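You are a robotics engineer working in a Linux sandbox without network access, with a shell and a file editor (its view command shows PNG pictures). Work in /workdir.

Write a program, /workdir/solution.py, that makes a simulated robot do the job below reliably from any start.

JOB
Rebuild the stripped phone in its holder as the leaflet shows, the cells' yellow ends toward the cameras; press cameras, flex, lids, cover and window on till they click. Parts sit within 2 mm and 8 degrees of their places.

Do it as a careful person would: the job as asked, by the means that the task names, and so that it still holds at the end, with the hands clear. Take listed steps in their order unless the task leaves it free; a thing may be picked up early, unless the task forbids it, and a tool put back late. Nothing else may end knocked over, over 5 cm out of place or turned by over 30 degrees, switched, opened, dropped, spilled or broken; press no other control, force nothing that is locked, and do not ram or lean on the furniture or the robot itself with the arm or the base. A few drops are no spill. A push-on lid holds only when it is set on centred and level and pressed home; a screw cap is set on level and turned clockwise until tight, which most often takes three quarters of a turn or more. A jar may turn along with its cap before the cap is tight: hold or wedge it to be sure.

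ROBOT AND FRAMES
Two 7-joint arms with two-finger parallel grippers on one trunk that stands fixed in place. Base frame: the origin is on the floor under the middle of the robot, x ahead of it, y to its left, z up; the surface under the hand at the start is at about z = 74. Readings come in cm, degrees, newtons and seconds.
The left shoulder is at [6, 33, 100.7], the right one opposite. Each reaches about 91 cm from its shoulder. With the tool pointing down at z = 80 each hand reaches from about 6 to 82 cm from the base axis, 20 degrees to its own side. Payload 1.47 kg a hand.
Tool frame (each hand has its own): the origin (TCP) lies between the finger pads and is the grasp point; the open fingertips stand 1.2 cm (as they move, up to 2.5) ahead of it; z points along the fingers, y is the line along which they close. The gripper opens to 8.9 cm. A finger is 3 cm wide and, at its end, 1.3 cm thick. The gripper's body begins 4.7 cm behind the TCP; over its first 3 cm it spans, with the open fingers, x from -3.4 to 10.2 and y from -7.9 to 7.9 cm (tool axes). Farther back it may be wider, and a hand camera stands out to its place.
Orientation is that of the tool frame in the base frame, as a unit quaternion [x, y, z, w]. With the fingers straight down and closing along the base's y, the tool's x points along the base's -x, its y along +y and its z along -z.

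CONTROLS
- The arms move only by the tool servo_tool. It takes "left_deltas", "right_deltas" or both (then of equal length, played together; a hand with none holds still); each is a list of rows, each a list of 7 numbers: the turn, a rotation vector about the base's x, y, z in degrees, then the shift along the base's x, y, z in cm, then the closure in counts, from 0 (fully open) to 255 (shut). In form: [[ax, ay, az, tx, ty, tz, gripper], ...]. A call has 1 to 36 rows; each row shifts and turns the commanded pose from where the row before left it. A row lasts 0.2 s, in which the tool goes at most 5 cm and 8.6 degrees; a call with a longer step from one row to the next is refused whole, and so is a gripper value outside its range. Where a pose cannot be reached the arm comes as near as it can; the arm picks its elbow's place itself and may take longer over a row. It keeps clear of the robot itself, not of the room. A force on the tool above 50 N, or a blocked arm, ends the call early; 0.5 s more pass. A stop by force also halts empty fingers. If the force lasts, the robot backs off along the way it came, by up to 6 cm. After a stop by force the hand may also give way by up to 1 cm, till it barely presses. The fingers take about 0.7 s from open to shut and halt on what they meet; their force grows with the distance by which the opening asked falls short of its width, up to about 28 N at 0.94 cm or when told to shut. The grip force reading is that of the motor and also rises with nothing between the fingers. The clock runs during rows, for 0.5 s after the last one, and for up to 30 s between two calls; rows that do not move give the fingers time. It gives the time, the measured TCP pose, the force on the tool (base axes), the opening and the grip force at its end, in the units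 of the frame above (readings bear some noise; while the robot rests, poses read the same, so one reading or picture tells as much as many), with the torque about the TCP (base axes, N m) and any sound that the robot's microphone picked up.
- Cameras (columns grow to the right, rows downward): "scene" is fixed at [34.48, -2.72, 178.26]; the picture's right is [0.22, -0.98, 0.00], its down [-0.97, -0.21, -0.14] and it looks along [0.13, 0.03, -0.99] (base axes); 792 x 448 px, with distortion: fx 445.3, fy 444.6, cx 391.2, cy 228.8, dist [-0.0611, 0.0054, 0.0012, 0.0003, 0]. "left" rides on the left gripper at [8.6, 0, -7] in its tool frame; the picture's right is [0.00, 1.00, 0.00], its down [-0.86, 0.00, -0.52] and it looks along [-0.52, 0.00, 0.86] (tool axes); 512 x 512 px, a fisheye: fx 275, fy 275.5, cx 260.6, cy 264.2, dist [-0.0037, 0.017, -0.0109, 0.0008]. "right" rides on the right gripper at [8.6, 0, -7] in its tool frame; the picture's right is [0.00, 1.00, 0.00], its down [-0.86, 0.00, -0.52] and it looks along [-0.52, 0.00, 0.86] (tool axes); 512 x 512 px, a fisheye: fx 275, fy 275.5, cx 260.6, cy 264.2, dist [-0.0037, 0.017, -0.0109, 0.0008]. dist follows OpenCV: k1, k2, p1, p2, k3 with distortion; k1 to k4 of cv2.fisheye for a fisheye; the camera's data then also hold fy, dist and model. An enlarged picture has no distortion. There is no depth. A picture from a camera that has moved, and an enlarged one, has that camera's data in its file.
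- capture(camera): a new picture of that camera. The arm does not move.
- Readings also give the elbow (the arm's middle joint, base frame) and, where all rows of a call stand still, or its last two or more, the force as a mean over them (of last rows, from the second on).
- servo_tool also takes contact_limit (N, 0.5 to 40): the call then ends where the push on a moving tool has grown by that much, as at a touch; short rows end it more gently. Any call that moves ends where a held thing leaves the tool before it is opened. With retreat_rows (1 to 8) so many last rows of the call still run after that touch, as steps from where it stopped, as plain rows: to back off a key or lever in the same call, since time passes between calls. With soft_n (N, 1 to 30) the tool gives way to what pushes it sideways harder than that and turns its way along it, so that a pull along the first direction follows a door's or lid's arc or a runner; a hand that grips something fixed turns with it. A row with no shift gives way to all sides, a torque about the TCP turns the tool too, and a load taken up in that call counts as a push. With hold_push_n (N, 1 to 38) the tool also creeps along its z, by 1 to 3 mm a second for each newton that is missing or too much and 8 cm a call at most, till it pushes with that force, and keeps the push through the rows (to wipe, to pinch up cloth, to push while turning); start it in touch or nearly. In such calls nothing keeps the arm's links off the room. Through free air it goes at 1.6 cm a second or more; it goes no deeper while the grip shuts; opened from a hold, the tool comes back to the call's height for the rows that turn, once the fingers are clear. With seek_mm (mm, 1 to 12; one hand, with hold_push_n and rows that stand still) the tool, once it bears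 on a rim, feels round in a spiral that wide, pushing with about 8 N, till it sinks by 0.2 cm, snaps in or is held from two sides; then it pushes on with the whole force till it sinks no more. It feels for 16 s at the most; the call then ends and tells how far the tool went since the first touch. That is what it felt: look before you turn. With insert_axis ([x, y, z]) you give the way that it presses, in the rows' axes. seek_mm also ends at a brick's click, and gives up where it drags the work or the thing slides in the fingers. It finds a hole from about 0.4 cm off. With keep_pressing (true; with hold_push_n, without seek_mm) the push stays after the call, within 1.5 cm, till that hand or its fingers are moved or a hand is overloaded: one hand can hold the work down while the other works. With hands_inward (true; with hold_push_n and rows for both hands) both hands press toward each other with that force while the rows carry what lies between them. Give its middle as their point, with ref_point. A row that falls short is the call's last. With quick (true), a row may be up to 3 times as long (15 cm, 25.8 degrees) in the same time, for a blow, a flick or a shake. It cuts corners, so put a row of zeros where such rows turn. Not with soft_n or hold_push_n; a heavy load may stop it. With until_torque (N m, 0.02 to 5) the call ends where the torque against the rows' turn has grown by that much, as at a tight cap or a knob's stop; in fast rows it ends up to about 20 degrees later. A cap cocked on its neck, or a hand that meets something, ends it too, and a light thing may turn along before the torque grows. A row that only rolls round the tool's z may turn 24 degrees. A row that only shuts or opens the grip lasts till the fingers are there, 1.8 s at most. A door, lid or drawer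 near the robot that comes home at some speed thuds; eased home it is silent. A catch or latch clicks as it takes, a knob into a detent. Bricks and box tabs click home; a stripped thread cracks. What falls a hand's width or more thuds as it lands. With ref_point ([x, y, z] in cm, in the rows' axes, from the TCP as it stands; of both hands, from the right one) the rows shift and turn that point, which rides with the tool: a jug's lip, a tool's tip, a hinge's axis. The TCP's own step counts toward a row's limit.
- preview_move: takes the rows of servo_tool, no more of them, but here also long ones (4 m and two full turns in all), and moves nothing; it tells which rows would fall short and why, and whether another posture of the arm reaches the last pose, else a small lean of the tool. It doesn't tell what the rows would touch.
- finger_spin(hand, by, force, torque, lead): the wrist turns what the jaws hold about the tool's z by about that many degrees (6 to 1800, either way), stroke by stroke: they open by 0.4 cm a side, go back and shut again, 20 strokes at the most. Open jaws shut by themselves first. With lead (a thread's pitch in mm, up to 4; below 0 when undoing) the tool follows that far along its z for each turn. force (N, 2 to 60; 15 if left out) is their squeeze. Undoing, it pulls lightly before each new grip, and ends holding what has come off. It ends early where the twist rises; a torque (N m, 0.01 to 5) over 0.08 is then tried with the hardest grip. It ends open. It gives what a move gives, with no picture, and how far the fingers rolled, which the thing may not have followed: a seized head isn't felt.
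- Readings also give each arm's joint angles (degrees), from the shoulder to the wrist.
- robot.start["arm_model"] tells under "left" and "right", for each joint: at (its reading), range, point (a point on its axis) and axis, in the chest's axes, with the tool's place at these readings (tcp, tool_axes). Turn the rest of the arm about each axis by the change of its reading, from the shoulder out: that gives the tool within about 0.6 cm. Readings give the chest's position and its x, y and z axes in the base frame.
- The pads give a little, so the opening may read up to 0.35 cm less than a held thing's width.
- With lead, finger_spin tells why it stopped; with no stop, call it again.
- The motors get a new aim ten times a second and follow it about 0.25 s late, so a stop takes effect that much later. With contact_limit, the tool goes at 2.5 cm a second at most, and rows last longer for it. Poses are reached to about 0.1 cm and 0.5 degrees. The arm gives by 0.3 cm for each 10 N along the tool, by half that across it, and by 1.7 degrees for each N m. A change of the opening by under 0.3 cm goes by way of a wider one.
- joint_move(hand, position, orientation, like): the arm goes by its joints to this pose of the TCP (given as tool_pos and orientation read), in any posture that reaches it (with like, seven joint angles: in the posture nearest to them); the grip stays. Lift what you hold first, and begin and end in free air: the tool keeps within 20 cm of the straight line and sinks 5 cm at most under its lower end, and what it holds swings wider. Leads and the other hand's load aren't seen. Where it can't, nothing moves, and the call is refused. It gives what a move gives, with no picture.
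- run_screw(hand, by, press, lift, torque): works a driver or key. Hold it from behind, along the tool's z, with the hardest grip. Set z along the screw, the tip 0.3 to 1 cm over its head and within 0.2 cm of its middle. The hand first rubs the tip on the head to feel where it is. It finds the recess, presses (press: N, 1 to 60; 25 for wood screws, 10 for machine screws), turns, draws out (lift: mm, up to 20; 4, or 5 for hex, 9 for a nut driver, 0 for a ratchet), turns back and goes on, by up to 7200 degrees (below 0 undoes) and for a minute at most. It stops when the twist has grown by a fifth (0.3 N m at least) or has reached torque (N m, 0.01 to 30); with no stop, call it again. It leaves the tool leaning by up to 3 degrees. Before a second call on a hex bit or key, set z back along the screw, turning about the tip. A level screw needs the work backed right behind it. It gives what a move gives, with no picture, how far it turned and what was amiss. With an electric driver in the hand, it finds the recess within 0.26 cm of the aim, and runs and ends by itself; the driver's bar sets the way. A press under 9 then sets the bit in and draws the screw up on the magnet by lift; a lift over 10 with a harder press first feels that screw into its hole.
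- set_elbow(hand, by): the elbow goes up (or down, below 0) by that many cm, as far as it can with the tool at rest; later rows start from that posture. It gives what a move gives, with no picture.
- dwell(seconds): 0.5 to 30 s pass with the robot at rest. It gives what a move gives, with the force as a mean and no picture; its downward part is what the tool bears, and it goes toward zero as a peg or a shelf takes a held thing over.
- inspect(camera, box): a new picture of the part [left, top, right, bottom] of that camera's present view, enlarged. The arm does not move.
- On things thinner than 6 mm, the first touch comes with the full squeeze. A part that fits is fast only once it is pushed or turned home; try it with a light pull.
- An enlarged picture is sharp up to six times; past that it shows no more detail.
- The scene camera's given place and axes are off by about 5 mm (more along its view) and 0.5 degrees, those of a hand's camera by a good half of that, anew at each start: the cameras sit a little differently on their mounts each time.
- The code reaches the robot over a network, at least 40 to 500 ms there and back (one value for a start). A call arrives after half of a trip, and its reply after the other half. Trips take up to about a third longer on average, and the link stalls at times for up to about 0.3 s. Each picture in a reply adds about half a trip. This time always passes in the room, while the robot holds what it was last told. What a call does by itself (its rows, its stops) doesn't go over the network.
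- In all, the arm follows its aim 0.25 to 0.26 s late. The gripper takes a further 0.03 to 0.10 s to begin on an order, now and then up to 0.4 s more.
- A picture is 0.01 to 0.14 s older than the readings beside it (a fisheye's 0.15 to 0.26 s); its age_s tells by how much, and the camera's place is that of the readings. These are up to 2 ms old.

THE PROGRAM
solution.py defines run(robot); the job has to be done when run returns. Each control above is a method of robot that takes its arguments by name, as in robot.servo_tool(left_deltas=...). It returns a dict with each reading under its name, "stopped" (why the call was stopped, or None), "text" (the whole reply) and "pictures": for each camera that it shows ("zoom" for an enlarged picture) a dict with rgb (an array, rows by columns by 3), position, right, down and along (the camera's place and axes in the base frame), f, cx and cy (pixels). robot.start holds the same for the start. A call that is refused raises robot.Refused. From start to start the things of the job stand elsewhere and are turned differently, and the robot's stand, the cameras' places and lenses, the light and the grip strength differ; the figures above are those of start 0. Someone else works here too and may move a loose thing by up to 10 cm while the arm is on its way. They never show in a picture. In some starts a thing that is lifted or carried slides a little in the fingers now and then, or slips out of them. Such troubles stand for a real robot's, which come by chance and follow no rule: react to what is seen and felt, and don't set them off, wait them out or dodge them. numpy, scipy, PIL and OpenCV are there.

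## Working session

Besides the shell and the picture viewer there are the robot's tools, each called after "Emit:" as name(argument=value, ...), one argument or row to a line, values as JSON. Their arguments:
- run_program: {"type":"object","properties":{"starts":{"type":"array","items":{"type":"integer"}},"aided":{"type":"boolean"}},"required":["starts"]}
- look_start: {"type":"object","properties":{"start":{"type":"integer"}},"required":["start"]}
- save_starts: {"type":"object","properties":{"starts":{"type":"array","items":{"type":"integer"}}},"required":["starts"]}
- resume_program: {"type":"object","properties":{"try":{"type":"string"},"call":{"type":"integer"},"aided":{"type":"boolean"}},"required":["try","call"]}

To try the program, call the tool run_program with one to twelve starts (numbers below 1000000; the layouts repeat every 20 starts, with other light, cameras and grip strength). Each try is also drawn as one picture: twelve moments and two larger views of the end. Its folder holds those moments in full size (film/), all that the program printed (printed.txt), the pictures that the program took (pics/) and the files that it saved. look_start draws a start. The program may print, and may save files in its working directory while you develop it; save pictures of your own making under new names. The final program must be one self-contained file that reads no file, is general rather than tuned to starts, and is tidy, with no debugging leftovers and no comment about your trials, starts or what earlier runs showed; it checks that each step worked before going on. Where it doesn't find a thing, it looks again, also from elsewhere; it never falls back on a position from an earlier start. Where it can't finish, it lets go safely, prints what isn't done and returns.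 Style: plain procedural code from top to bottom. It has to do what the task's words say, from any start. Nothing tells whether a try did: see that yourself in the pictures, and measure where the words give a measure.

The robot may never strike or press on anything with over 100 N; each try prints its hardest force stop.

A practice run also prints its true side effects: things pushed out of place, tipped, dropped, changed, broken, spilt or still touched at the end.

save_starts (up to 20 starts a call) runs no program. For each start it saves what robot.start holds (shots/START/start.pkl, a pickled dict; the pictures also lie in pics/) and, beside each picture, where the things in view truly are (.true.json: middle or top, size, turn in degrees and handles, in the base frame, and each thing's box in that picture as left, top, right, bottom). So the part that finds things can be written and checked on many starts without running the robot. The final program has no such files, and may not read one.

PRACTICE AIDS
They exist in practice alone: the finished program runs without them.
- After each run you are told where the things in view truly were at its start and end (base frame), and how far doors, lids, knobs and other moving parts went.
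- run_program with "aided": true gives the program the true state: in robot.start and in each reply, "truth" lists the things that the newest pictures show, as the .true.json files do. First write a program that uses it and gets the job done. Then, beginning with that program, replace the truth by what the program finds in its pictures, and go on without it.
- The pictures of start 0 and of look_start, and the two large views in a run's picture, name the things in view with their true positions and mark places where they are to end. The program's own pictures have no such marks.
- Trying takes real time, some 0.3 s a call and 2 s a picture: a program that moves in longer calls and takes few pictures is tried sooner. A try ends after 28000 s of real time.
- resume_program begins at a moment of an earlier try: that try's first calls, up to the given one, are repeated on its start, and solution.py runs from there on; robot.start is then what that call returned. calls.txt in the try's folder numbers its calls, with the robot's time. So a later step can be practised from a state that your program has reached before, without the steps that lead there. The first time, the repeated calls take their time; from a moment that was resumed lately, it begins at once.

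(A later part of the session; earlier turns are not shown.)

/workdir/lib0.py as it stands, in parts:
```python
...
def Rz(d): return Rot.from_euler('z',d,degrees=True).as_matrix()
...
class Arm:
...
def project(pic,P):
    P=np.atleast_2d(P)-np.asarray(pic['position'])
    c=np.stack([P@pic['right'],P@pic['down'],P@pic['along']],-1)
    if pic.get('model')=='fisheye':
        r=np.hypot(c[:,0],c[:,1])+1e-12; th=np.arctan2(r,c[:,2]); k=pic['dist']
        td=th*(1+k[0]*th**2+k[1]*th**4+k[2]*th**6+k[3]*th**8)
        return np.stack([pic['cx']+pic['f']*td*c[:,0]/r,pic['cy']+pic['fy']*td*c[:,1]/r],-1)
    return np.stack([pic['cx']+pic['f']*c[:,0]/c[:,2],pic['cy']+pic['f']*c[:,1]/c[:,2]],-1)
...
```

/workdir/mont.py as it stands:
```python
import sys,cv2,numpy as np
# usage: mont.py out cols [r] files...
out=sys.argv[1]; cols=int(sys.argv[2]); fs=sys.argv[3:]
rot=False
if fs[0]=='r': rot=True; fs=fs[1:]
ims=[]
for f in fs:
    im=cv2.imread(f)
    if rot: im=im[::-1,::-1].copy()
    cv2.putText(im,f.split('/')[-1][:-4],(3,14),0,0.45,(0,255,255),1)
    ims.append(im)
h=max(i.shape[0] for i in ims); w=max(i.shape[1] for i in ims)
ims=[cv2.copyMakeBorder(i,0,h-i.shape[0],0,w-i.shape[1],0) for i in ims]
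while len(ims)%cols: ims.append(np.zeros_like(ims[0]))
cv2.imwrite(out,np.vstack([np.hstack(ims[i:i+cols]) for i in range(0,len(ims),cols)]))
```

View /workdir/tmp/m.png

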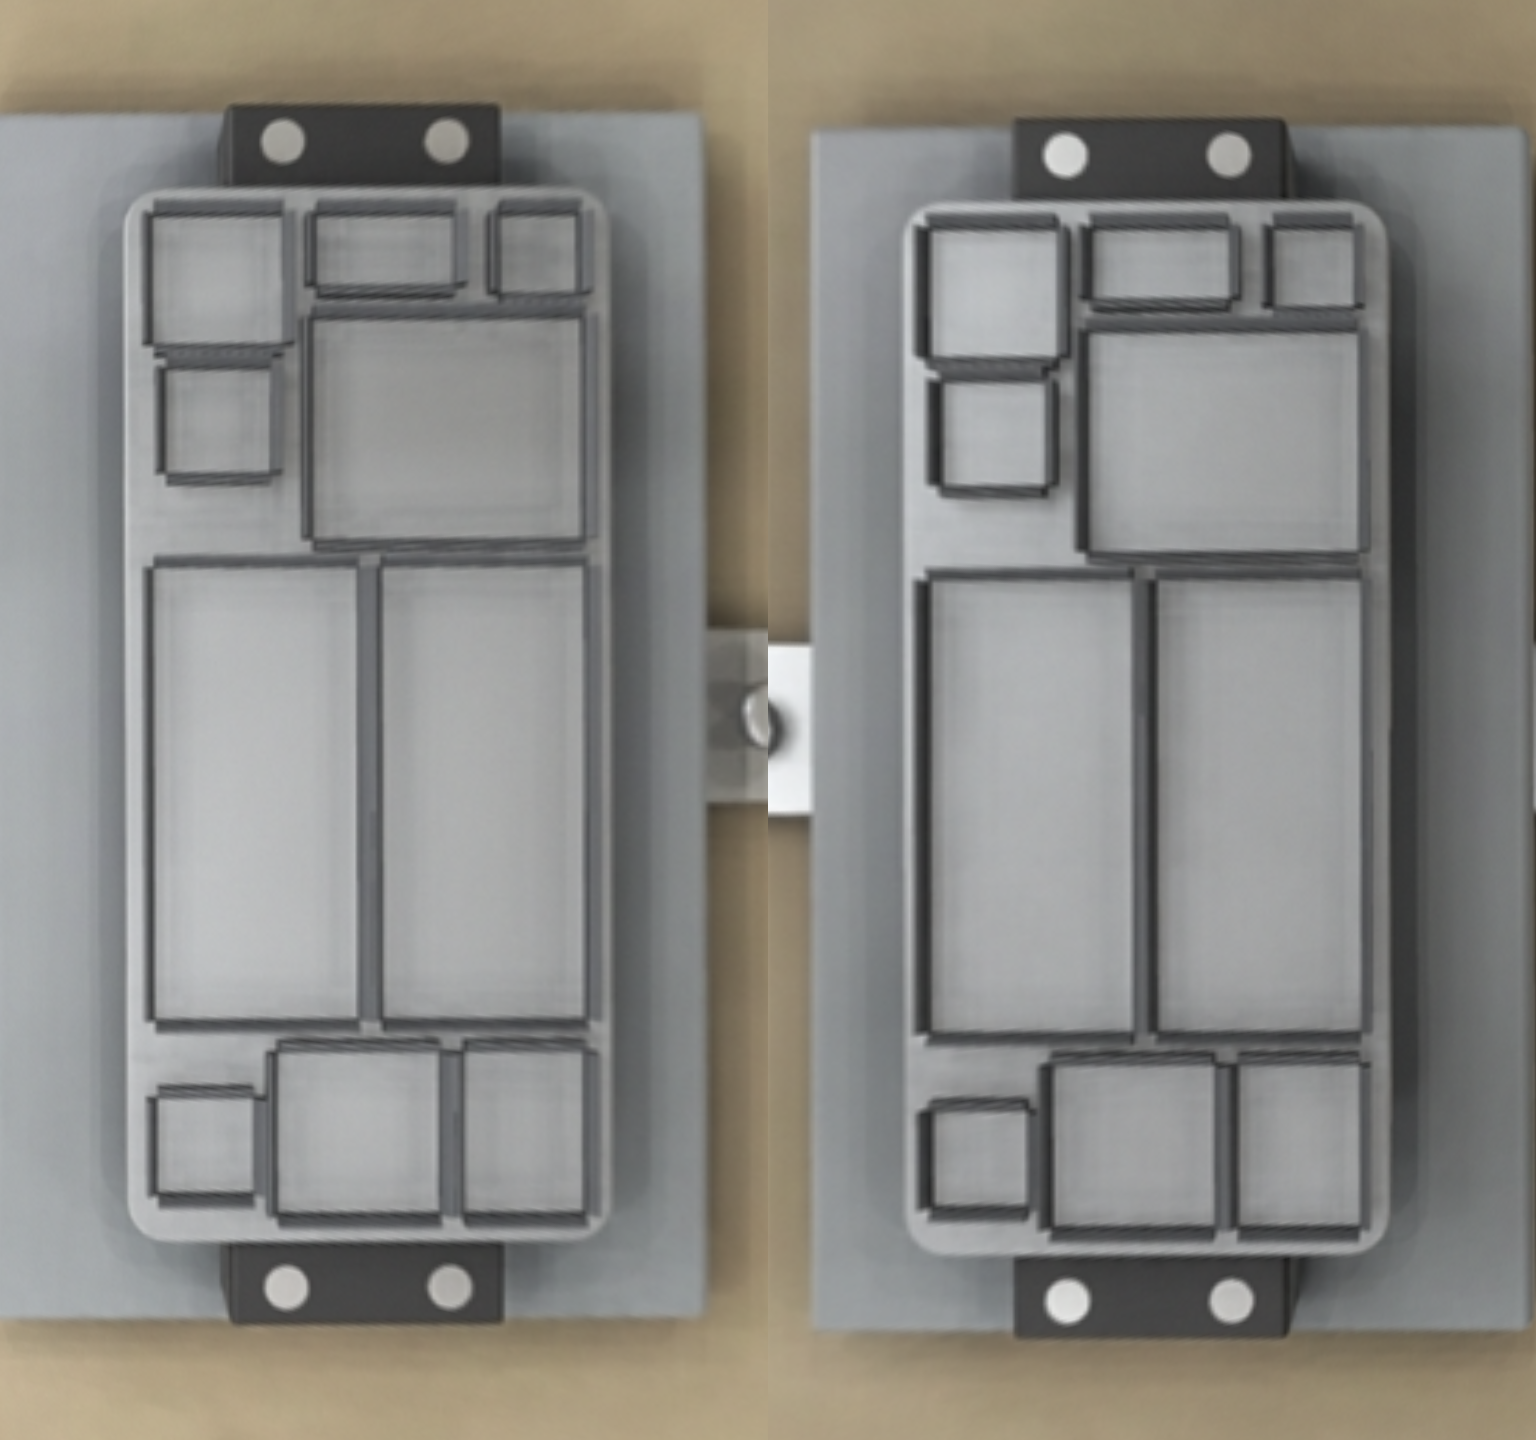

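```bash
cd /workdir; cat > ba.py <<'EOF'
import pickle,numpy as np,cv2,glob
from lib0 import *
from scipy.optimize import least_squares
np.set_printoptions(precision=3,suppress=True,linewidth=200)
log=[e for e in pickle.load(open('runs/009_start0/log.pkl','rb')) if e['tag']!='fish']
POCK=dict(wide=(5.2,1.8,1.56,1.56),zoom=(3.52,1.8,1.26,1.26),ear=(5.56,-.2,.86,1.66),front=(5.51,-2.02,.96,.96),main=(3.41,-.95,2.66,3.26),
 c1=(-.94,1.36,5.46,2.46),c2=(-.94,-1.36,5.46,2.46),motor=(-5.17,1.94,1.16,1.16),usb=(-5,.11,1.96,1.96),spk=(-5,-1.87,1.96,1.46))
names=list(POCK)
g0=np.array([v for n in names for v in POCK[n]]+[.12,.08,.18,.12, 6.85,.98,.27,0., 6.3,2.9, 7.3,1.6,0., 8.2,4.7,-1.2, 0.0])
NG=len(g0)
def geom(g,C):
    P=[];T=[];N=[];K=[]
    t,h1,h2,c,sx,sy,sr,sz,fx,fy,kx,ky,kz,px,py,pz,fz=g[40:]
    def add(p,tt,nn,k):
        P.append(p);T.append(np.broadcast_to(tt,p.shape));N.append(np.broadcast_to(nn,p.shape));K.append(np.full(len(p),k))
    Z=np.array([0,0,1.])
    for i,n in enumerate(names):
        cx,cy,lx,ly=g[4*i:4*i+4]; l0=POCK[n]
        for ax in (0,1):
            for s in (-1,1):
                out=np.zeros(3); out[ax]=s; tt=np.zeros(3); tt[1-ax]=1
                L=l0[3-ax]; a=np.linspace(-L/2+.2,L/2-.2,int(L/.25)+2)
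                base=np.array([cx,cy,0])+out*(lx,ly)[ax]/2
                d=(C-base)@out; h=C[2]
                # inner silhouette: vertex whose shadow on the floor lies farthest in
                vs=[(0,0),(0,h1),(c,h2)]
                sh=[o+(o-d)*z/(h-z) for o,z in vs]; o,z=vs[int(np.argmin(sh))]
                add(base+out*o+Z*z+a[:,None]*tt,tt,-out,0)
                if (n,ax,s) in (('zoom',0,-1),('motor',0,1),('motor',0,-1),('ear',1,-1),('front',1,1),('usb',0,-1),('spk',0,-1)) or (n,ax,s)==('c1',0,1) or (n,ax,s)==('main',1,1):
                    if n=='c1': a=a[a>0]
                    if n=='main': a=a[a<-.6]
                    vs=[(t,0),(t,h2)]
                    sh=[o+(o-d)*z/(h-z) for o,z in vs]; o,z=vs[int(np.argmax(sh))]
                    if n not in('usb','spk','ear','front'): add(base+out*o+Z*z+a[:,None]*tt,tt,out,1)
    a=np.arange(12)*np.pi/6
    rad=np.stack([np.cos(a),np.sin(a),0*a],-1); tan=np.stack([-np.sin(a),np.cos(a),0*a],-1)
    for s in (-1,1):
        for u in (-1,1): add(np.array([s*sx,u*sy,sz])+rad*sr,tan,-rad,2)
        # clamp outer edge and sides, far from the camera
        a=np.linspace(-1.3,1.3,10)[:,None]
        if s*C[0]<7.2: add(np.array([s*kx,0,kz])+a*[0,1,0],[0,1.,0],[s,0,0.],3)
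        for u in (-1,1):
            if u*C[1]<1.5: add(np.array([s*6.85,u*ky,kz])+np.linspace(-.3,.3,4)[:,None]*[1,0,0],[1.,0,0],[0,u,0.],3)
        if s*C[0]>0: add(np.array([s*fx,0,fz])+a*[0,1,0],[0,1.,0],[-s,0,0.],4)
        if s*C[1]<4.5: add(np.array([0,s*py,pz])+np.r_[-7:-2:.5,2:7:.5][:,None]*[1,0,0],[1.,0,0],[0,-s,0.],5)
        if s*C[0]<8: add(np.array([s*px,0,pz])+np.r_[-4.2:-2.5:.3,2.5:4.3:.3][:,None]*[0,1,0],[0,1.,0],[-s,0,0.],5)
        if s*C[1]<2.7: add(np.array([0,s*fy,fz])+np.r_[2:2.6:.1,-4.4:-3.9:.1][:,None]*[1,0,0],[1.,0,0],[0,-s,0.],6) if s>0 else None
    return [np.concatenate(x) for x in (P,T,N,K)]
def cam(i,x):
    p=log[i]['pic']; R=np.stack([p['right'],p['down'],p['along']],1)
    e=x[NG+4:NG+10]; nz=x[NG+10+6*i:NG+16+6*i]
    pos=p['position']+R@e[:3]+nz[:3]; R=Rot.from_rotvec(np.radians(nz[3:])).as_matrix()@R@Rot.from_rotvec(np.radians(e[3:])).as_matrix()
    H=Rz(x[NG+3]); pos=H.T@(pos-x[NG:NG+3]); R=H.T@R
    return dict(p,position=pos,right=R[:,0],down=R[:,1],along=R[:,2])
x=np.r_[g0,53.55,0.2,76.6,0,np.zeros(6+6*len(log))]
def measure(i,x,reach):
    c=cam(i,x); P,T,N,K=geom(x[:NG],c['position'])
    u=project(c,P); t=project(c,P+T*.01)-u; t/=np.linalg.norm(t,axis=1)[:,None]; n=np.stack([-t[:,1],t[:,0]],1)
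    n*=np.sign(((project(c,P+N*.01)-u)*n).sum(1))[:,None]
    sc=c['f']/((P-c['position'])@c['along'])
    R=max(3,reach*np.median(sc)); s=np.arange(-R,R+.01,.5)
    rgb=c['rgb'].astype('f4'); prof=0
    for k in(-2,0,2):
        q=(u[:,None]+s[None,:,None]*n[:,None]+k*t[:,None]).astype('f4')
        v=cv2.remap(rgb,q[...,0],q[...,1],cv2.INTER_LINEAR)
        prof=prof+np.where((K==5)[:,None],(v[...,2]-v[...,0])*3,v.sum(-1))/9
    d=prof[:,2:]-prof[:,:-2]; s=s[1:-1]
    j=np.clip((d*np.exp(-.5*(s/R)**2)).argmax(1),1,len(s)-2); a=np.arange(len(j))
    y0,y1,y2=d[a,j-1],d[a,j],d[a,j+1]
    off=s[j]+.5*np.clip((y0-y2)/(2*(y0-2*y1+y2)-1e-9),-1,1)
    ok=(u>5).all(1)&(u<507).all(1)&(y1>3)
    return c['position'],ok,u+n*off[:,None],n,K
def resid(x,M,free_prior):
    out=[]
    for i,(C,ok,m,n,K) in enumerate(M):
        out.append(ri(x,i,M[i]))
    return np.concatenate(out+[prior(x,free_prior)])
def ri(x,i,m):
    C,ok,mm,n,K=m
    P=geom(x[:NG],C)[0]
    return ((project(cam(i,x),P[ok])-mm[ok])*n[ok]).sum(1)
def prior(x,w):
    nz=x[NG+10:].reshape(-1,6)
    gp=(x[:NG]-g0)*w
    return np.r_[gp,(nz[:,:3]/.07).ravel(),(nz[:,3:]/.05).ravel(),x[NG+4:NG+7]/.3,x[NG+7:NG+10]/.3,(x[22]-5.46-(x[35]-1.96)*0)*0]
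def step(x,M,w,sig):
    rows=[];J=[]
    for i,m in enumerate(M):
        r=ri(x,i,m); j=np.zeros((len(r),len(x)))
        for k in list(range(NG if w<100 else 0))+list(range(NG,NG+10))+list(range(NG+10+6*i,NG+16+6*i)):
            y=x.copy(); y[k]+=1e-4; r2=ri(y,i,m)
            if len(r2)==len(r): j[:,k]=(r2-r)/1e-4
        ww=1/np.sqrt(1+(r/sig)**2)/max(sig,1.)
        rows.append(r*ww); J.append(j*ww[:,None])
    r=prior(x,w); j=np.zeros((len(r),len(x)))
    for k in range(len(x)):
        y=x.copy(); y[k]+=1e-4; j[:,k]=(prior(y,w)-r)/1e-4
    rows.append(r);J.append(j); r=np.concatenate(rows);J=np.vstack(J)
    return x-np.linalg.solve(J.T@J+1e-6*np.eye(len(x)),J.T@r)
if __name__=='__main__':
    for reach,w,sig in ((.5,1000,10),(.4,1000,8),(.3,1000,5),(.2,1000,3),(.15,10,2),(.1,3,1),(.06,3,.7),(.05,3,.5),(.05,3,.5)):
        M=[measure(i,x,reach) for i in range(len(log))]
        for it in range(2): x=step(x,M,w,sig)
        print(reach,[round(float(np.median(abs(ri(x,i,m)))),2) for i,m in enumerate(M)])
    for i,n in enumerate(names): print(n,x[4*i:4*i+4])
    print(dict(zip('t,h1,h2,c,sx,sy,sr,sz,fx,fy,kx,ky,kz,px,py,pz,fz'.split(','),np.round(x[40:NG],3).tolist())))
    print('holder',x[NG:NG+4],'mount',x[NG+4:NG+10]); nz=x[NG+10:].reshape(-1,6); print('noise sd',nz.std(0))
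    np.save('tmp/ba.npy',x)
    ims=[]
    for i in (0,3,7,16):
        im=log[i]['pic']['rgb'][...,::-1].copy(); c=cam(i,x)
        for u in project(c,geom(x[:NG],c['position'])[0]): cv2.circle(im,(int(u[0]*16),int(u[1]*16)),16,(0,0,255),-1,cv2.LINE_AA,4)
        ims.append(im)
    cv2.imwrite('tmp/m.png',np.vstack([np.hstack(ims[:2]),np.hstack(ims[2:])]))
EOF
time python3 ba.py
```

```text
0.5 [0.69, 5.41, 10.88, 5.06, 9.47, 0.55, 5.41, 4.21, 0.52, 4.53, 5.63, 3.82, 7.87, 0.57, 2.42, 2.28, 6.34]
0.4 [0.5, 4.81, 7.65, 3.2, 12.77, 0.46, 4.04, 2.81, 0.51, 2.27, 3.01, 2.12, 1.93, 0.46, 2.06, 1.97, 4.7]
0.3 [0.56, 2.69, 4.72, 2.11, 11.44, 0.44, 2.89, 2.24, 0.49, 1.98, 3.03, 1.86, 1.3, 0.45, 2.0, 1.77, 3.86]
0.2 [0.46, 1.68, 1.47, 1.42, 1.16, 0.44, 2.59, 1.87, 0.43, 1.49, 2.22, 1.5, 1.08, 0.43, 1.62, 1.91, 1.72]
0.15 [0.15, 0.39, 0.21, 0.34, 0.18, 0.12, 0.44, 0.61, 0.13, 0.42, 0.15, 0.65, 0.17, 0.12, 0.33, 0.41, 0.31]
0.1 [0.12, 0.18, 0.14, 0.23, 0.11, 0.09, 0.19, 0.17, 0.08, 0.31, 0.12, 0.41, 0.14, 0.07, 0.14, 0.2, 0.16]
0.06 [0.1, 0.11, 0.12, 0.14, 0.09, 0.06, 0.15, 0.11, 0.08, 0.18, 0.09, 0.21, 0.13, 0.07, 0.1, 0.1, 0.13]
0.05 [0.09, 0.09, 0.09, 0.12, 0.1, 0.07, 0.14, 0.09, 0.08, 0.18, 0.07, 0.14, 0.1, 0.07, 0.11, 0.11, 0.13]
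0.05 [0.09, 0.09, 0.1, 0.12, 0.1, 0.06, 0.12, 0.09, 0.08, 0.16, 0.07, 0.13, 0.11, 0.06, 0.11, 0.11, 0.13]
wide [5.25  1.818 1.56  1.558]
zoom [3.551 1.819 1.259 1.258]
ear [ 5.6   -0.202  0.86   1.655]
front [ 5.55  -2.053  0.959  0.957]
main [ 3.449 -0.952  2.66   3.258]
c1 [-0.951  1.374  5.459  2.459]
c2 [-0.951 -1.378  5.459  2.458]
motor [-5.199  1.999  1.161  1.158]
usb [-5.05   0.149  1.961  1.957]
spk [-5.049 -1.853  1.96   1.458]
{'t': 0.141, 'h1': 0.125, 'h2': 0.212, 'c': 0.119, 'sx': 7.001, 'sy': 1.001, 'sr': 0.259, 'sz': -0.13, 'fx': 6.397, 'fy': 2.941, 'kx': 7.491, 'ky': 1.681, 'kz': -0.201, 'px': 7.967, 'py': 4.774, 'pz': -1.495, 'fz': -0.026}
holder [53.549  0.095 76.594  0.019] mount [-0.047  0.09   0.21   0.011 -0.193  0.058]
noise sd [0.051 0.051 0.052 0.01  0.013 0.03 ]
real	0m49.330s
user	0m50.268s
sys	0m0.662s
```

View /workdir/tmp/m.png

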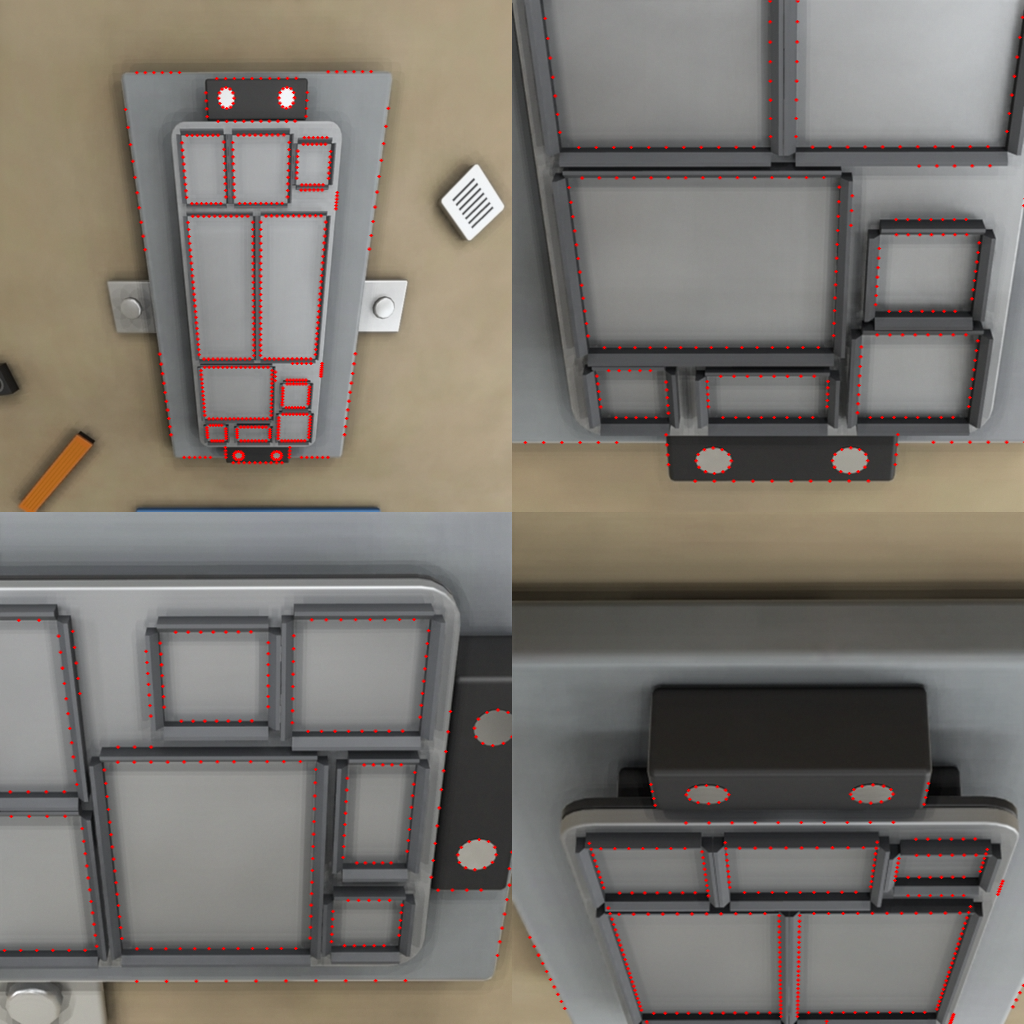

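```bash
cd /workdir
python3 -c "
import pickle,numpy as np
from scipy.spatial.transform import Rotation as Rot
np.set_printoptions(precision=3,suppress=True,linewidth=200)
for s in range(20):
    d=pickle.load(open(f'shots/{s}/start.pkl','rb'))
    o=[]
    for h in ('left','right'):
        p=d['pictures'][h]; R=Rot.from_quat(d[h+'_orientation']).as_matrix()
        o+=[R.T@(p['position']-d[h+'_tool_pos']),R.T@p['along'],p['f'],p['cx'],p['cy']]
    print(s,*o[:5],o[5],o[7],d['left_tool_pos'],d['right_tool_pos'],d['left_joint angles'][6],d['right_joint angles'][6],d['chest position'])
"
python3 - <<'EOF'
import cv2,numpy as np
ims=[cv2.resize(cv2.imread(f'/workdir/shots/{s}/pics/000_right.png')[::-1,::-1],(384,384),interpolation=cv2.INTER_AREA) for s in range(1,17)]
cv2.imwrite('/workdir/tmp/m.png',np.vstack([np.hstack(ims[i:i+4]) for i in range(0,16,4)]))
EOF
```

```text
0 [ 8.45  -0.063 -6.83 ] [-0.518 -0.001  0.855] 275.0 260.6 264.2 [ 8.67  0.1  -6.9 ] 275.0 [54.96, 31.32, 101.41] [38.1, -9.06, 107.84] -152.2 -141.4 [-0.01, -0.07, 100.59]
1 [ 8.49  -0.146 -6.8  ] [-0.517 -0.002  0.856] 275.0 260.6 264.2 [ 8.54  -0.103 -6.95 ] 275.0 [43.08, 16.89, 102.15] [39.73, -23.69, 105.48] -153.2 -144.3 [0.0, -0.02, 100.65]
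2 [ 8.6   0.1  -6.91] [-0.517  0.001  0.856] 275.0 260.6 264.2 [ 8.75 -0.06 -6.85] 275.0 [43.08, 16.74, 100.53] [41.82, -19.76, 105.86] -153.2 -138.8 [0.14, -0.02, 100.63]
3 [ 8.48  0.05 -6.87] [-0.519  0.001  0.855] 275.0 260.6 264.2 [ 8.58  0.04 -6.87] 275.0 [43.62, 15.48, 104.21] [35.81, -15.67, 109.24] -152.3 -137.5 [-0.0, 0.01, 100.67]
4 [ 8.73  0.06 -6.9 ] [-0.518  0.002  0.855] 275.0 260.6 264.2 [ 8.68  0.17 -7.03] 275.0 [45.46, 9.42, 98.68] [41.63, -20.32, 102.16] -149.1 -146.3 [0.01, -0.02, 100.66]
5 [ 8.89   0.246 -6.981] [-0.518  0.002  0.855] 275.0 260.6 264.2 [ 8.78 -0.13 -7.02] 275.0 [37.14, 42.19, 109.38] [38.99, 3.73, 104.91] 151.6 -131.9 [0.04, -0.04, 100.69]
6 [ 8.77 -0.23 -6.94] [-0.517 -0.001  0.856] 275.0 260.6 264.2 [ 8.456 -0.05  -6.947] 275.0 [40.98, 21.64, 102.3] [42.25, -18.83, 105.64] -155.8 -138.9 [-0.06, 0.01, 100.72]
7 [ 8.56  -0.164 -6.95 ] [-0.517  0.001  0.856] 275.0 260.6 264.2 [ 8.56 -0.21 -7.05] 275.0 [44.33, 13.03, 99.37] [40.65, -22.06, 108.5] -150.9 -139.3 [-0.05, 0.12, 100.62]
8 [ 8.7   0.   -7.03] [-0.516  0.001  0.856] 275.0 260.6 264.2 [ 8.496 -0.14  -7.137] 275.0 [42.98, 17.26, 107.02] [42.3, -18.68, 103.44] -153.5 -148.1 [0.15, -0.01, 100.7]
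9 [ 8.58 -0.11 -6.94] [-0.517 -0.     0.856] 275.0 260.6 264.2 [ 8.666  0.087 -6.977] 275.0 [43.45, 16.02, 103.72] [42.75, -17.83, 104.49] -152.6 -138.7 [0.01, 0.09, 100.68]
10 [ 8.52   0.113 -7.13 ] [-0.517  0.001  0.856] 275.0 260.6 264.2 [ 8.53  0.07 -6.86] 275.0 [43.91, 14.73, 98.88] [42.46, -18.15, 103.83] -152.1 -139.5 [-0.0, 0.06, 100.68]
11 [ 8.64  -0.076 -7.01 ] [-0.516 -0.002  0.856] 275.0 260.6 264.2 [ 8.53 -0.02 -7.16] 275.0 [45.8, 20.51, 108.11] [42.22, -18.86, 108.39] -153.2 -148.6 [0.09, 0.01, 100.7]
12 [ 8.646 -0.18  -7.077] [-0.514  0.     0.858] 275.0 260.6 264.2 [ 8.454  0.004 -6.963] 275.0 [44.92, 11.25, 99.14] [39.5, -24.07, 107.03] -151.0 -153.3 [0.07, 0.0, 100.67]
13 [ 8.85 -0.13 -6.96] [-0.517  0.     0.856] 275.0 260.6 264.2 [ 8.584 -0.053 -6.933] 275.0 [46.94, 25.54, 99.59] [43.71, -15.28, 99.28] -167.3 -141.3 [-0.02, -0.01, 100.72]
14 [ 8.62   0.037 -6.93 ] [-0.517 -0.002  0.856] 275.0 260.6 264.2 [ 8.81  -0.002 -6.96 ] 275.0 [44.34, 46.07, 109.43] [46.36, 0.6, 106.2] 153.4 -139.1 [0.02, 0.02, 100.7]
15 [ 8.856 -0.03  -7.098] [-0.516 -0.     0.857] 275.0 260.6 264.2 [ 8.712 -0.1   -6.915] 275.0 [44.85, 11.61, 103.38] [39.75, -23.86, 109.49] -149.8 -139.0 [0.07, 0.0, 100.74]
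16 [ 8.482 -0.023 -7.004] [-0.514 -0.     0.858] 275.0 260.6 264.2 [ 8.536  0.04  -6.897] 275.0 [43.33, 29.55, 99.19] [44.56, -12.64, 104.68] -152.7 -149.8 [-0.06, 0.04, 100.72]
17 [ 8.694 -0.1   -6.893] [-0.517  0.     0.856] 275.0 260.6 264.2 [ 8.61  -0.073 -6.97 ] 275.0 [47.49, 12.4, 100.17] [44.85, -28.95, 99.51] -153.9 158.2 [-0.02, -0.0, 100.68]
18 [ 8.38 -0.04 -7.05] [-0.518  0.001  0.856] 275.0 260.6 264.2 [ 8.616  0.037 -6.947] 275.0 [43.71, 14.86, 99.41] [44.2, -22.44, 101.8] -151.7 -149.7 [0.01, -0.02, 100.72]
19 [ 8.51  -0.044 -7.01 ] [-0.517  0.004  0.856] 275.0 260.6 264.2 [ 8.61   0.016 -6.94 ] 275.0 [43.25, 23.5, 99.73] [43.28, -16.38, 104.08] -154.5 -140.4 [-0.02, 0.1, 100.72]
```

View /workdir/tmp/m.png

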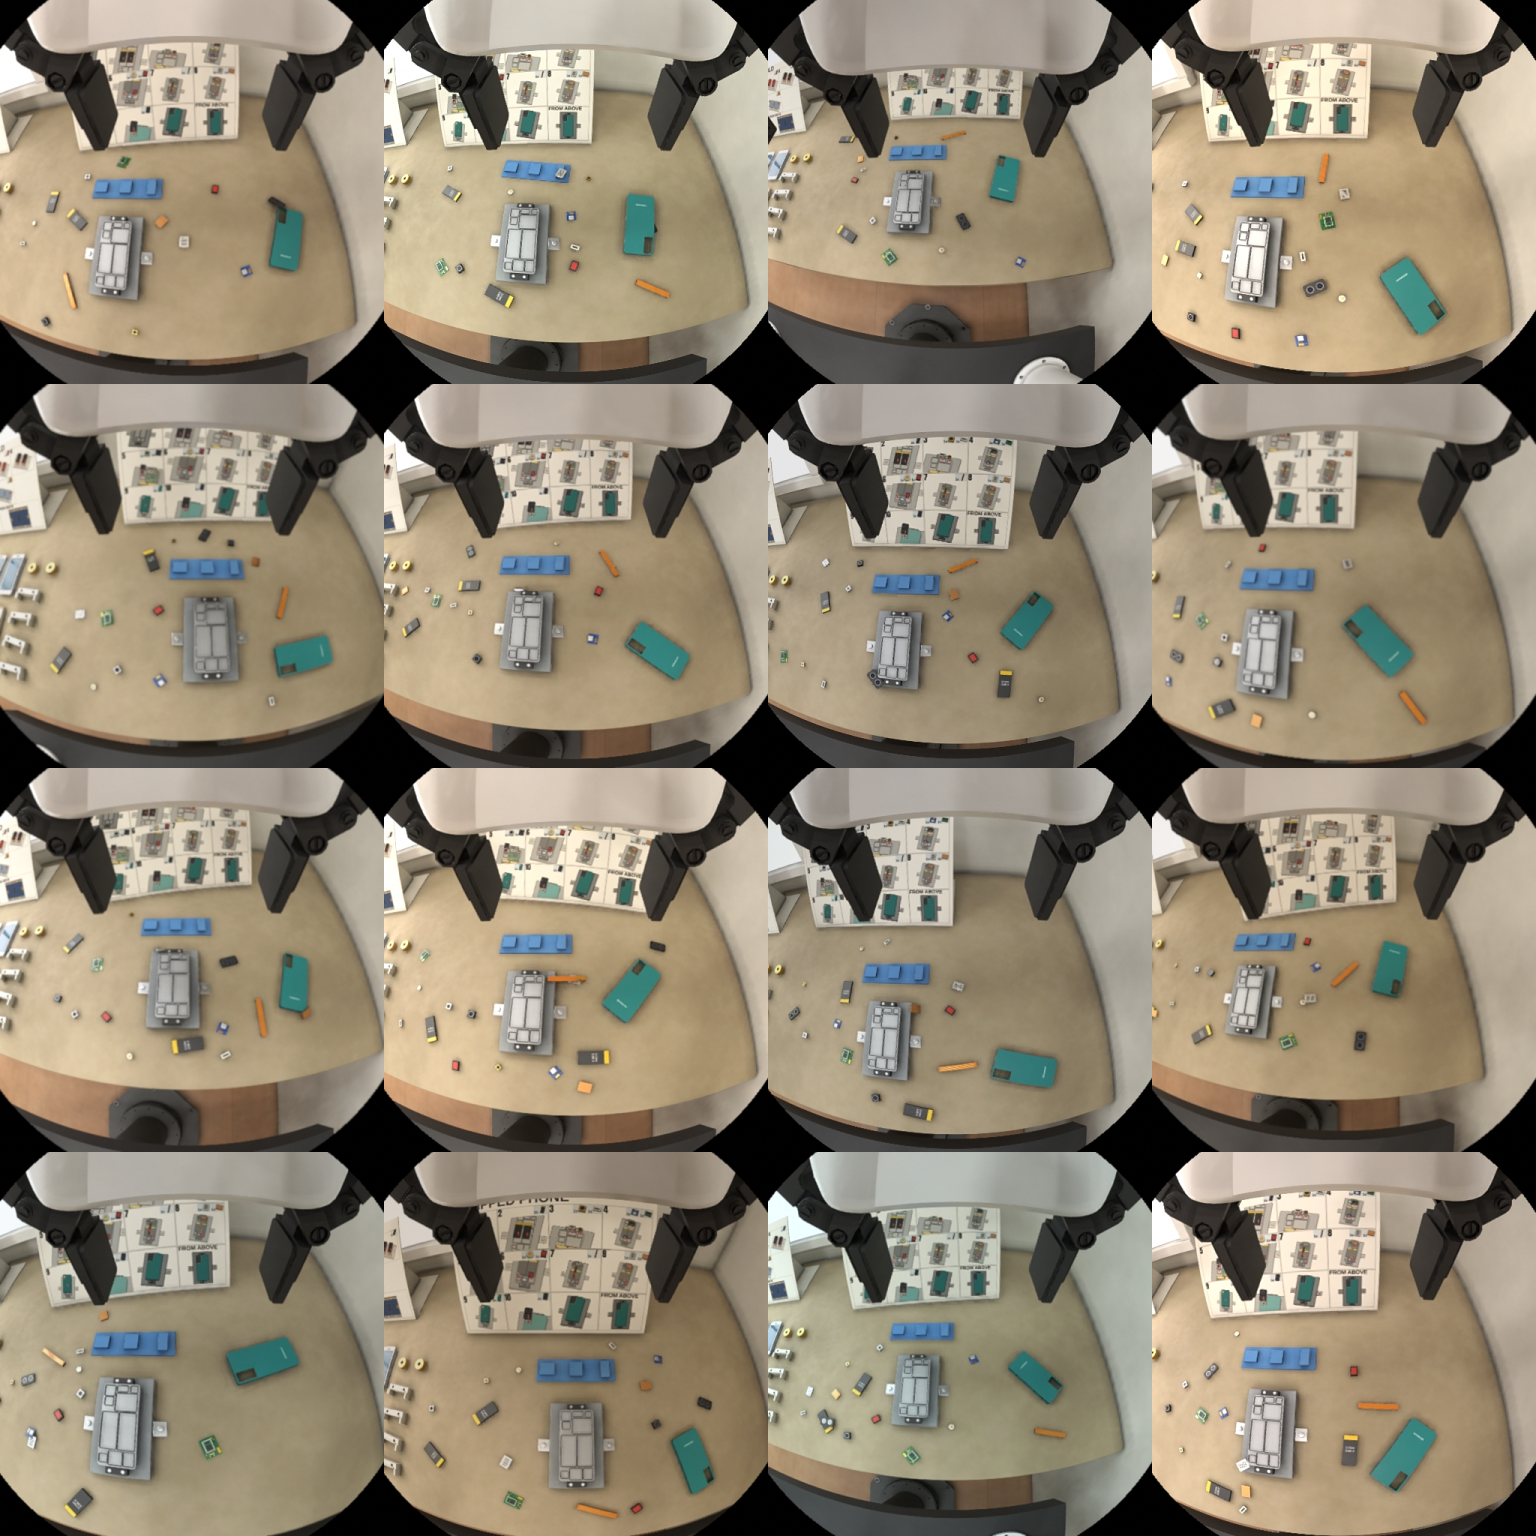

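```bash
cd /workdir; cat >> lib0.py <<'EOF'
def goyaw(A,p,yaw,g=None,extra=1):
    y0=getattr(A,'yaw',0.); d=np.array(p,float)-A.p; g=A.g if g is None else g
    n=max(1,int(np.ceil(max(np.linalg.norm(d)/4.5,abs(yaw-y0)/8.4))))
    rows=[[0,0,(yaw-y0)/n]+list(d/n)+[g]]*n+[[0]*6+[g]]*extra
    for i in range(0,len(rows),36):
        A.r=A.robot.servo_tool(**{A.hand+'_deltas':rows[i:i+36]})
        if A.r['stopped'] or 'out of reach' in A.r['text']: print('TROUBLE',A.r['text'][-400:])
    A.p=np.array(p,float); A.R=Rz(yaw-y0)@A.R; A.yaw=yaw; A.g=g
EOF
cat > ex6.py <<'EOF'
def run(robot):
    np.set_printoptions(precision=3,suppress=True,linewidth=200)
    r=robot.start
    log=[]
    T=[t for t in robot.start['truth'] if t['name'] not in('end guide','parts rest','thumb nut')]
    arms=dict(right=Arm(robot,'right',r),left=Arm(robot,'left',r))
    print(robot.preview_move(right_deltas=[[0,0,-100,5,5,-10,0]]))
    print(robot.preview_move(right_deltas=[[0,0,100,5,5,-10,0]])['text'])
    goyaw(arms['left'],[40,40,100],0)
    def shot(hand,tag,box):
        A=arms[hand]
        pic=robot.inspect(camera=hand,box=[int(b) for b in box])['pictures']['zoom']
        log.append(dict(tag=tag,hand=hand,cmd=A.p.copy(),R=A.R.copy(),r={k:v for k,v in A.r.items() if k not in('pictures','truth')},pic=pic))
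    for hand,sg in (('right',-1),('left',1)):
        A=arms[hand]
        for k in range(4):
            yaw=sg*(20+k*90)
            f=Rz(yaw)@[1,0,0]
            goyaw(A,[38.5,-5,86],yaw)
            goyaw(A,np.array([38.5,-5,84])+f*5,yaw); shot(hand,'holder',[130,40,390,300])
            if k in (0,2):
                goyaw(A,[40,-5+sg*18,90],yaw); shot(hand,'fingerL',[100,290,190,380]); shot(hand,'fingerR',[335,290,425,380])
            for t in T:
                c=np.array(t['centre'])
                if (c[1]>-5)!=(hand=='left'): continue
                big=max(t['size'])
                h=0 if big<5 else (2 if big<8 else 7)
                goyaw(A,np.r_[c[:2],80+h]+f*(1.0 if big<8 else 3),yaw)
                cp=A.p-f*8.6+[0,0,7]; al=f*.5175-np.array([0,0,.8557])
                pic=dict(position=cp,along=al,right=Rz(yaw)@[0,1,0],down=f*.8557+[0,0,.5175],f=275,cx=260.6,cy=264.2)
                u=project(pic,c)[0]; half=max(39,big*.58/np.linalg.norm(c-cp)*275)
                shot(hand,t,[u[0]-half,u[1]-half,u[0]+half,u[1]+half])
        goyaw(A,[40,sg*38,100],sg*90)
    pickle.dump(log,open('log.pkl','wb'))
EOF
cat lib0.py ex6.py > solution.py
```

```text
(no output)
```

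Emit:
run_program(
  starts=[4],
  aided=true,
)

```text
start 4: the program ran to its end; ended at 181 s after 161 calls; force stops 2, the hardest at 52 N; side effects: none; picture: runs/010_start4/film.png
truly, at the start (base frame, cm): battery cell middle [38.7, 11.7, 74.3], turned -6.0 degrees; battery cell middle [46.5, 11.7, 74.3], turned 147.0 degrees; earpiece middle [39.6, -13.7, 74.3], turned -166.0 degrees; main board middle [46.5, -17.7, 74.3], turned -167.0 degrees; usb board middle [25.1, -13.9, 74.3], turned 101.0 degrees; loudspeaker middle [24.7, -2.4, 74.3], turned 93.0 degrees; vibration motor middle [32.6, -20.4, 74.3], turned 69.0 degrees; front camera middle [33.9, 6.5, 74.3], turned -25.0 degrees; wide camera middle [25.3, 7.4, 74.4], turned -4.0 degrees; zoom camera middle [54.1, 17.7, 74.4], turned 175.0 degrees; flex bridge middle [58.1, -16.7, 74.3], turned 84.0 degrees; copper shield lid middle [35.2, 17.3, 74.2], turned -10.0 degrees; speaker lid middle [51.9, -20.9, 74.2], turned -81.0 degrees; teal back cover middle [32.2, -32.3, 74.5], turned 120.0 degrees; camera window middle [34.4, -16.0, 74.2], turned 25.0 degrees; parts rest middle [53.5, -5.0, 74.5], turned -90.0 degrees
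truly, at the end (base frame, cm): battery cell middle [38.7, 11.7, 74.3], turned -6.0 degrees; battery cell middle [46.5, 11.7, 74.3], turned 147.0 degrees; earpiece middle [39.6, -13.7, 74.3], turned -166.0 degrees; main board middle [46.5, -17.7, 74.3], turned -167.0 degrees; usb board middle [25.1, -13.9, 74.3], turned 101.0 degrees; loudspeaker middle [24.7, -2.4, 74.3], turned 93.0 degrees; vibration motor middle [32.6, -20.4, 74.3], turned 69.0 degrees; front camera middle [33.9, 6.5, 74.3], turned -25.0 degrees; wide camera middle [23.0, 0.3, 74.4], turned -7.0 degrees; zoom camera middle [54.1, 17.7, 74.4], turned 175.0 degrees; flex bridge middle [58.1, -16.7, 74.3], turned 84.0 degrees; copper shield lid middle [35.2, 17.3, 74.2], turned -10.0 degrees; speaker lid middle [51.9, -20.9, 74.2], turned -81.0 degrees; teal back cover middle [32.2, -32.3, 74.5], turned 120.0 degrees; camera window middle [34.4, -16.0, 74.2], turned 25.0 degrees; end guide middle [39.2, 37.5, 75.1], turned -88.0 degrees
her posture of the arm reaches the last pose)
TROUBLE w: [2.02, -42.06, 128.69]
right joints allow a turn about the tool's z of: [360.0, -60.0]
the right forearm leant on something, up to 42 N
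chest position: [0.01, -0.02, 100.66]
chest axes: [[1.0, 0.0, 0.0], [0.0, 1.0, 0.0], [0.0, 0.0, 1.0]]
hardest press of base, trunk or arm so far: 39 N
stops so far: 1
stopped in row 7 (right hand): the arm was blocked; the commanded pose is now the measured one
TROUBLE about the tool's z of: [240.0, -150.0]
the right forearm leant on something, up to 64 N
chest position: [0.02, 0.03, 100.66]
chest axes: [[1.0, -0.0001, -0.0001], [0.0001, 1.0, -0.0006], [0.0001, 0.0006, 1.0]]
hardest press of base, trunk or arm so far: 39 N
stops so far: 2
stopped in row 7 (right hand): the arm was blocked (forearm on something outside); the commanded pose is now the measured one
TROUBLE  turn about the tool's z of: [170.0, -230.0]
chest position: [0.01, -0.03, 100.66]
chest axes: [[1.0, 0.0, -0.0001], [0.0, 1.0, 0.0], [0.0001, 0.0, 1.0]]
hardest press of base, trunk or arm so far: 39 N
stops so far: 3, the hardest at 52 N
stopped in row 4 (right hand): the force on the tool passed its limit at 52 N (the readings are from after the stop); the commanded pose is now the measured one
TROUBLE  turn about the tool's z of: [170.0, -230.0]
chest position: [0.02, -0.02, 100.66]
chest axes: [[1.0, 0.0, -0.0001], [0.0, 1.0, 0.0], [0.0001, 0.0, 1.0]]
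hardest press of base, trunk or arm so far: 39 N
stops so far: 4, the hardest at 52 N
stopped in row 5 (right hand): the force on the tool passed its limit at 50 N (the readings are from after the stop); the commanded pose is now the measured one
TROUBLE bout the tool's z of: [140.0, -250.0]
the right forearm leant on something, up to 25 N
chest position: [0.01, -0.02, 100.66]
chest axes: [[1.0, 0.0, 0.0], [0.0, 1.0, 0.0], [0.0, 0.0, 1.0]]
hardest press of base, trunk or arm so far: 39 N
stops so far: 5, the hardest at 52 N
stopped in row 7 (right hand): the arm was blocked (forearm on something outside); the commanded pose is now the measured one
TROUBLE e tool's z of: [220.0, -170.0]
the right forearm leant on something, up to 23 N
chest position: [0.05, 0.02, 100.58]
chest axes: [[1.0, 0.0, 0.0], [0.0, 1.0, -0.0003], [0.0, 0.0003, 1.0]]
hardest press of base, trunk or arm so far: 39 N
stops so far: 6, the hardest at 52 N
stopped in row 21 (right hand): the arm was blocked (forearm on something outside); the commanded pose is now the measured one
```

```bash
cd /workdir; cut -c1-900 runs/010_start4/printed.txt | head -40
```

```text
{'stopped': None, 'text': 'every row is in reach', 'every row is in reach': '', 'truth': [{'name': 'battery cell', 'centre': [38.7, 11.7, 74.3], 'size': [2.4, 5.4, 0.6], 'yaw': -6.0, 'tilt': 0, 'foot_top_z': [74.0, 74.5]}, {'name': 'battery cell', 'centre': [46.5, 11.7, 74.3], 'size': [2.4, 5.4, 0.6], 'yaw': 147.0, 'tilt': 0, 'foot_top_z': [74.0, 74.5]}, {'name': 'earpiece', 'centre': [39.6, -13.7, 74.3], 'size': [1.6, 0.8, 0.5], 'yaw': -166.0, 'tilt': 0, 'foot_top_z': [74.0, 74.5]}, {'name': 'main board', 'centre': [46.5, -17.7, 74.3], 'size': [3.2, 2.6, 0.6], 'yaw': -167.0, 'tilt': 0, 'foot_top_z': [74.0, 74.5]}, {'name': 'usb board', 'centre':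 [25.1, -13.9, 74.3], 'size': [1.9, 1.9, 0.6], 'yaw': 101.0, 'tilt': 0, 'foot_top_z': [74.0, 74.5]}, {'name': 'loudspeaker', 'centre': [24.7, -2.4, 74.3], 'size': [1.4, 1.9, 0.5], 'yaw': 93.0, 'tilt': 0, 'foot_top_z': [74.0, 74.5]}, {'name': 'vib
right hand would fall short: row 1 (row 1: joint 7 at its end (1 is at the shoulder); short by 3.0 cm and 25.0 degrees; another posture of the arm reaches the last pose)
TROUBLE w: [2.02, -42.06, 128.69]
right joints allow a turn about the tool's z of: [360.0, -60.0]
the right forearm leant on something, up to 42 N
chest position: [0.01, -0.02, 100.66]
chest axes: [[1.0, 0.0, 0.0], [0.0, 1.0, 0.0], [0.0, 0.0, 1.0]]
hardest press of base, trunk or arm so far: 39 N
stops so far: 1
stopped in row 7 (right hand): the arm was blocked; the commanded pose is now the measured one
TROUBLE about the tool's z of: [240.0, -150.0]
the right forearm leant on something, up to 64 N
chest position: [0.02, 0.03, 100.66]
chest axes: [[1.0, -0.0001, -0.0001], [0.0001, 1.0, -0.0006], [0.0001, 0.0006, 1.0]]
hardest press of base, trunk or arm so far: 39 N
stops so far: 2
stopped in row 7 (right hand): the arm was blocked (forearm on something outside); the commanded pose is now the measured one
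TROUBLE  turn about the tool's z of: [170.0, -230.0]
chest position: [0.01, -0.03, 100.66]
chest axes: [[1.0, 0.0, -0.0001], [0.0, 1.0, 0.0], [0.0001, 0.0, 1.0]]
hardest press of base, trunk or arm so far: 39 N
stops so far: 3, the hardest at 52 N
stopped in row 4 (right hand): the force on the tool passed its limit at 52 N (the readings are from after the stop); the commanded pose is now the measured one
TROUBLE  turn about the tool's z of: [170.0, -230.0]
chest position: [0.02, -0.02, 100.66]
chest axes: [[1.0, 0.0, -0.0001], [0.0, 1.0, 0.0], [0.0001, 0.0, 1.0]]
hardest press of base, trunk or arm so far: 39 N
stops so far: 4, the hardest at 52 N
stopped in row 5 (right hand): the force on the tool passed its limit at 50 N (the readings are from after the stop); the commanded pose is now the measured one
TROUBLE bout the tool's z of: [140.0, -250.0]
the right forearm leant on something, up to 25 N
chest position: [0.01, -0.02, 100.66]
chest axes: [[1.0, 0.0, 0.0], [0.0, 1.0, 0.0], [0.0, 0.0, 1.0]]
hardest press of base, trunk or arm so far: 39 N
stops so far: 5, the hardest at 52 N
stopped in row 7 (right hand): the arm was blocked (forearm on something outside); the commanded pose is now the measured one
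TROUBLE e tool's z of: [220.0, -170.0]
the right forearm leant on something, up to 23 N
chest position: [0.05, 0.02, 100.58]
chest axes: [[1.0, 0.0, 0.0], [0.0, 1.0, -0.0003], [0.0, 0.0003, 1.0]]
```

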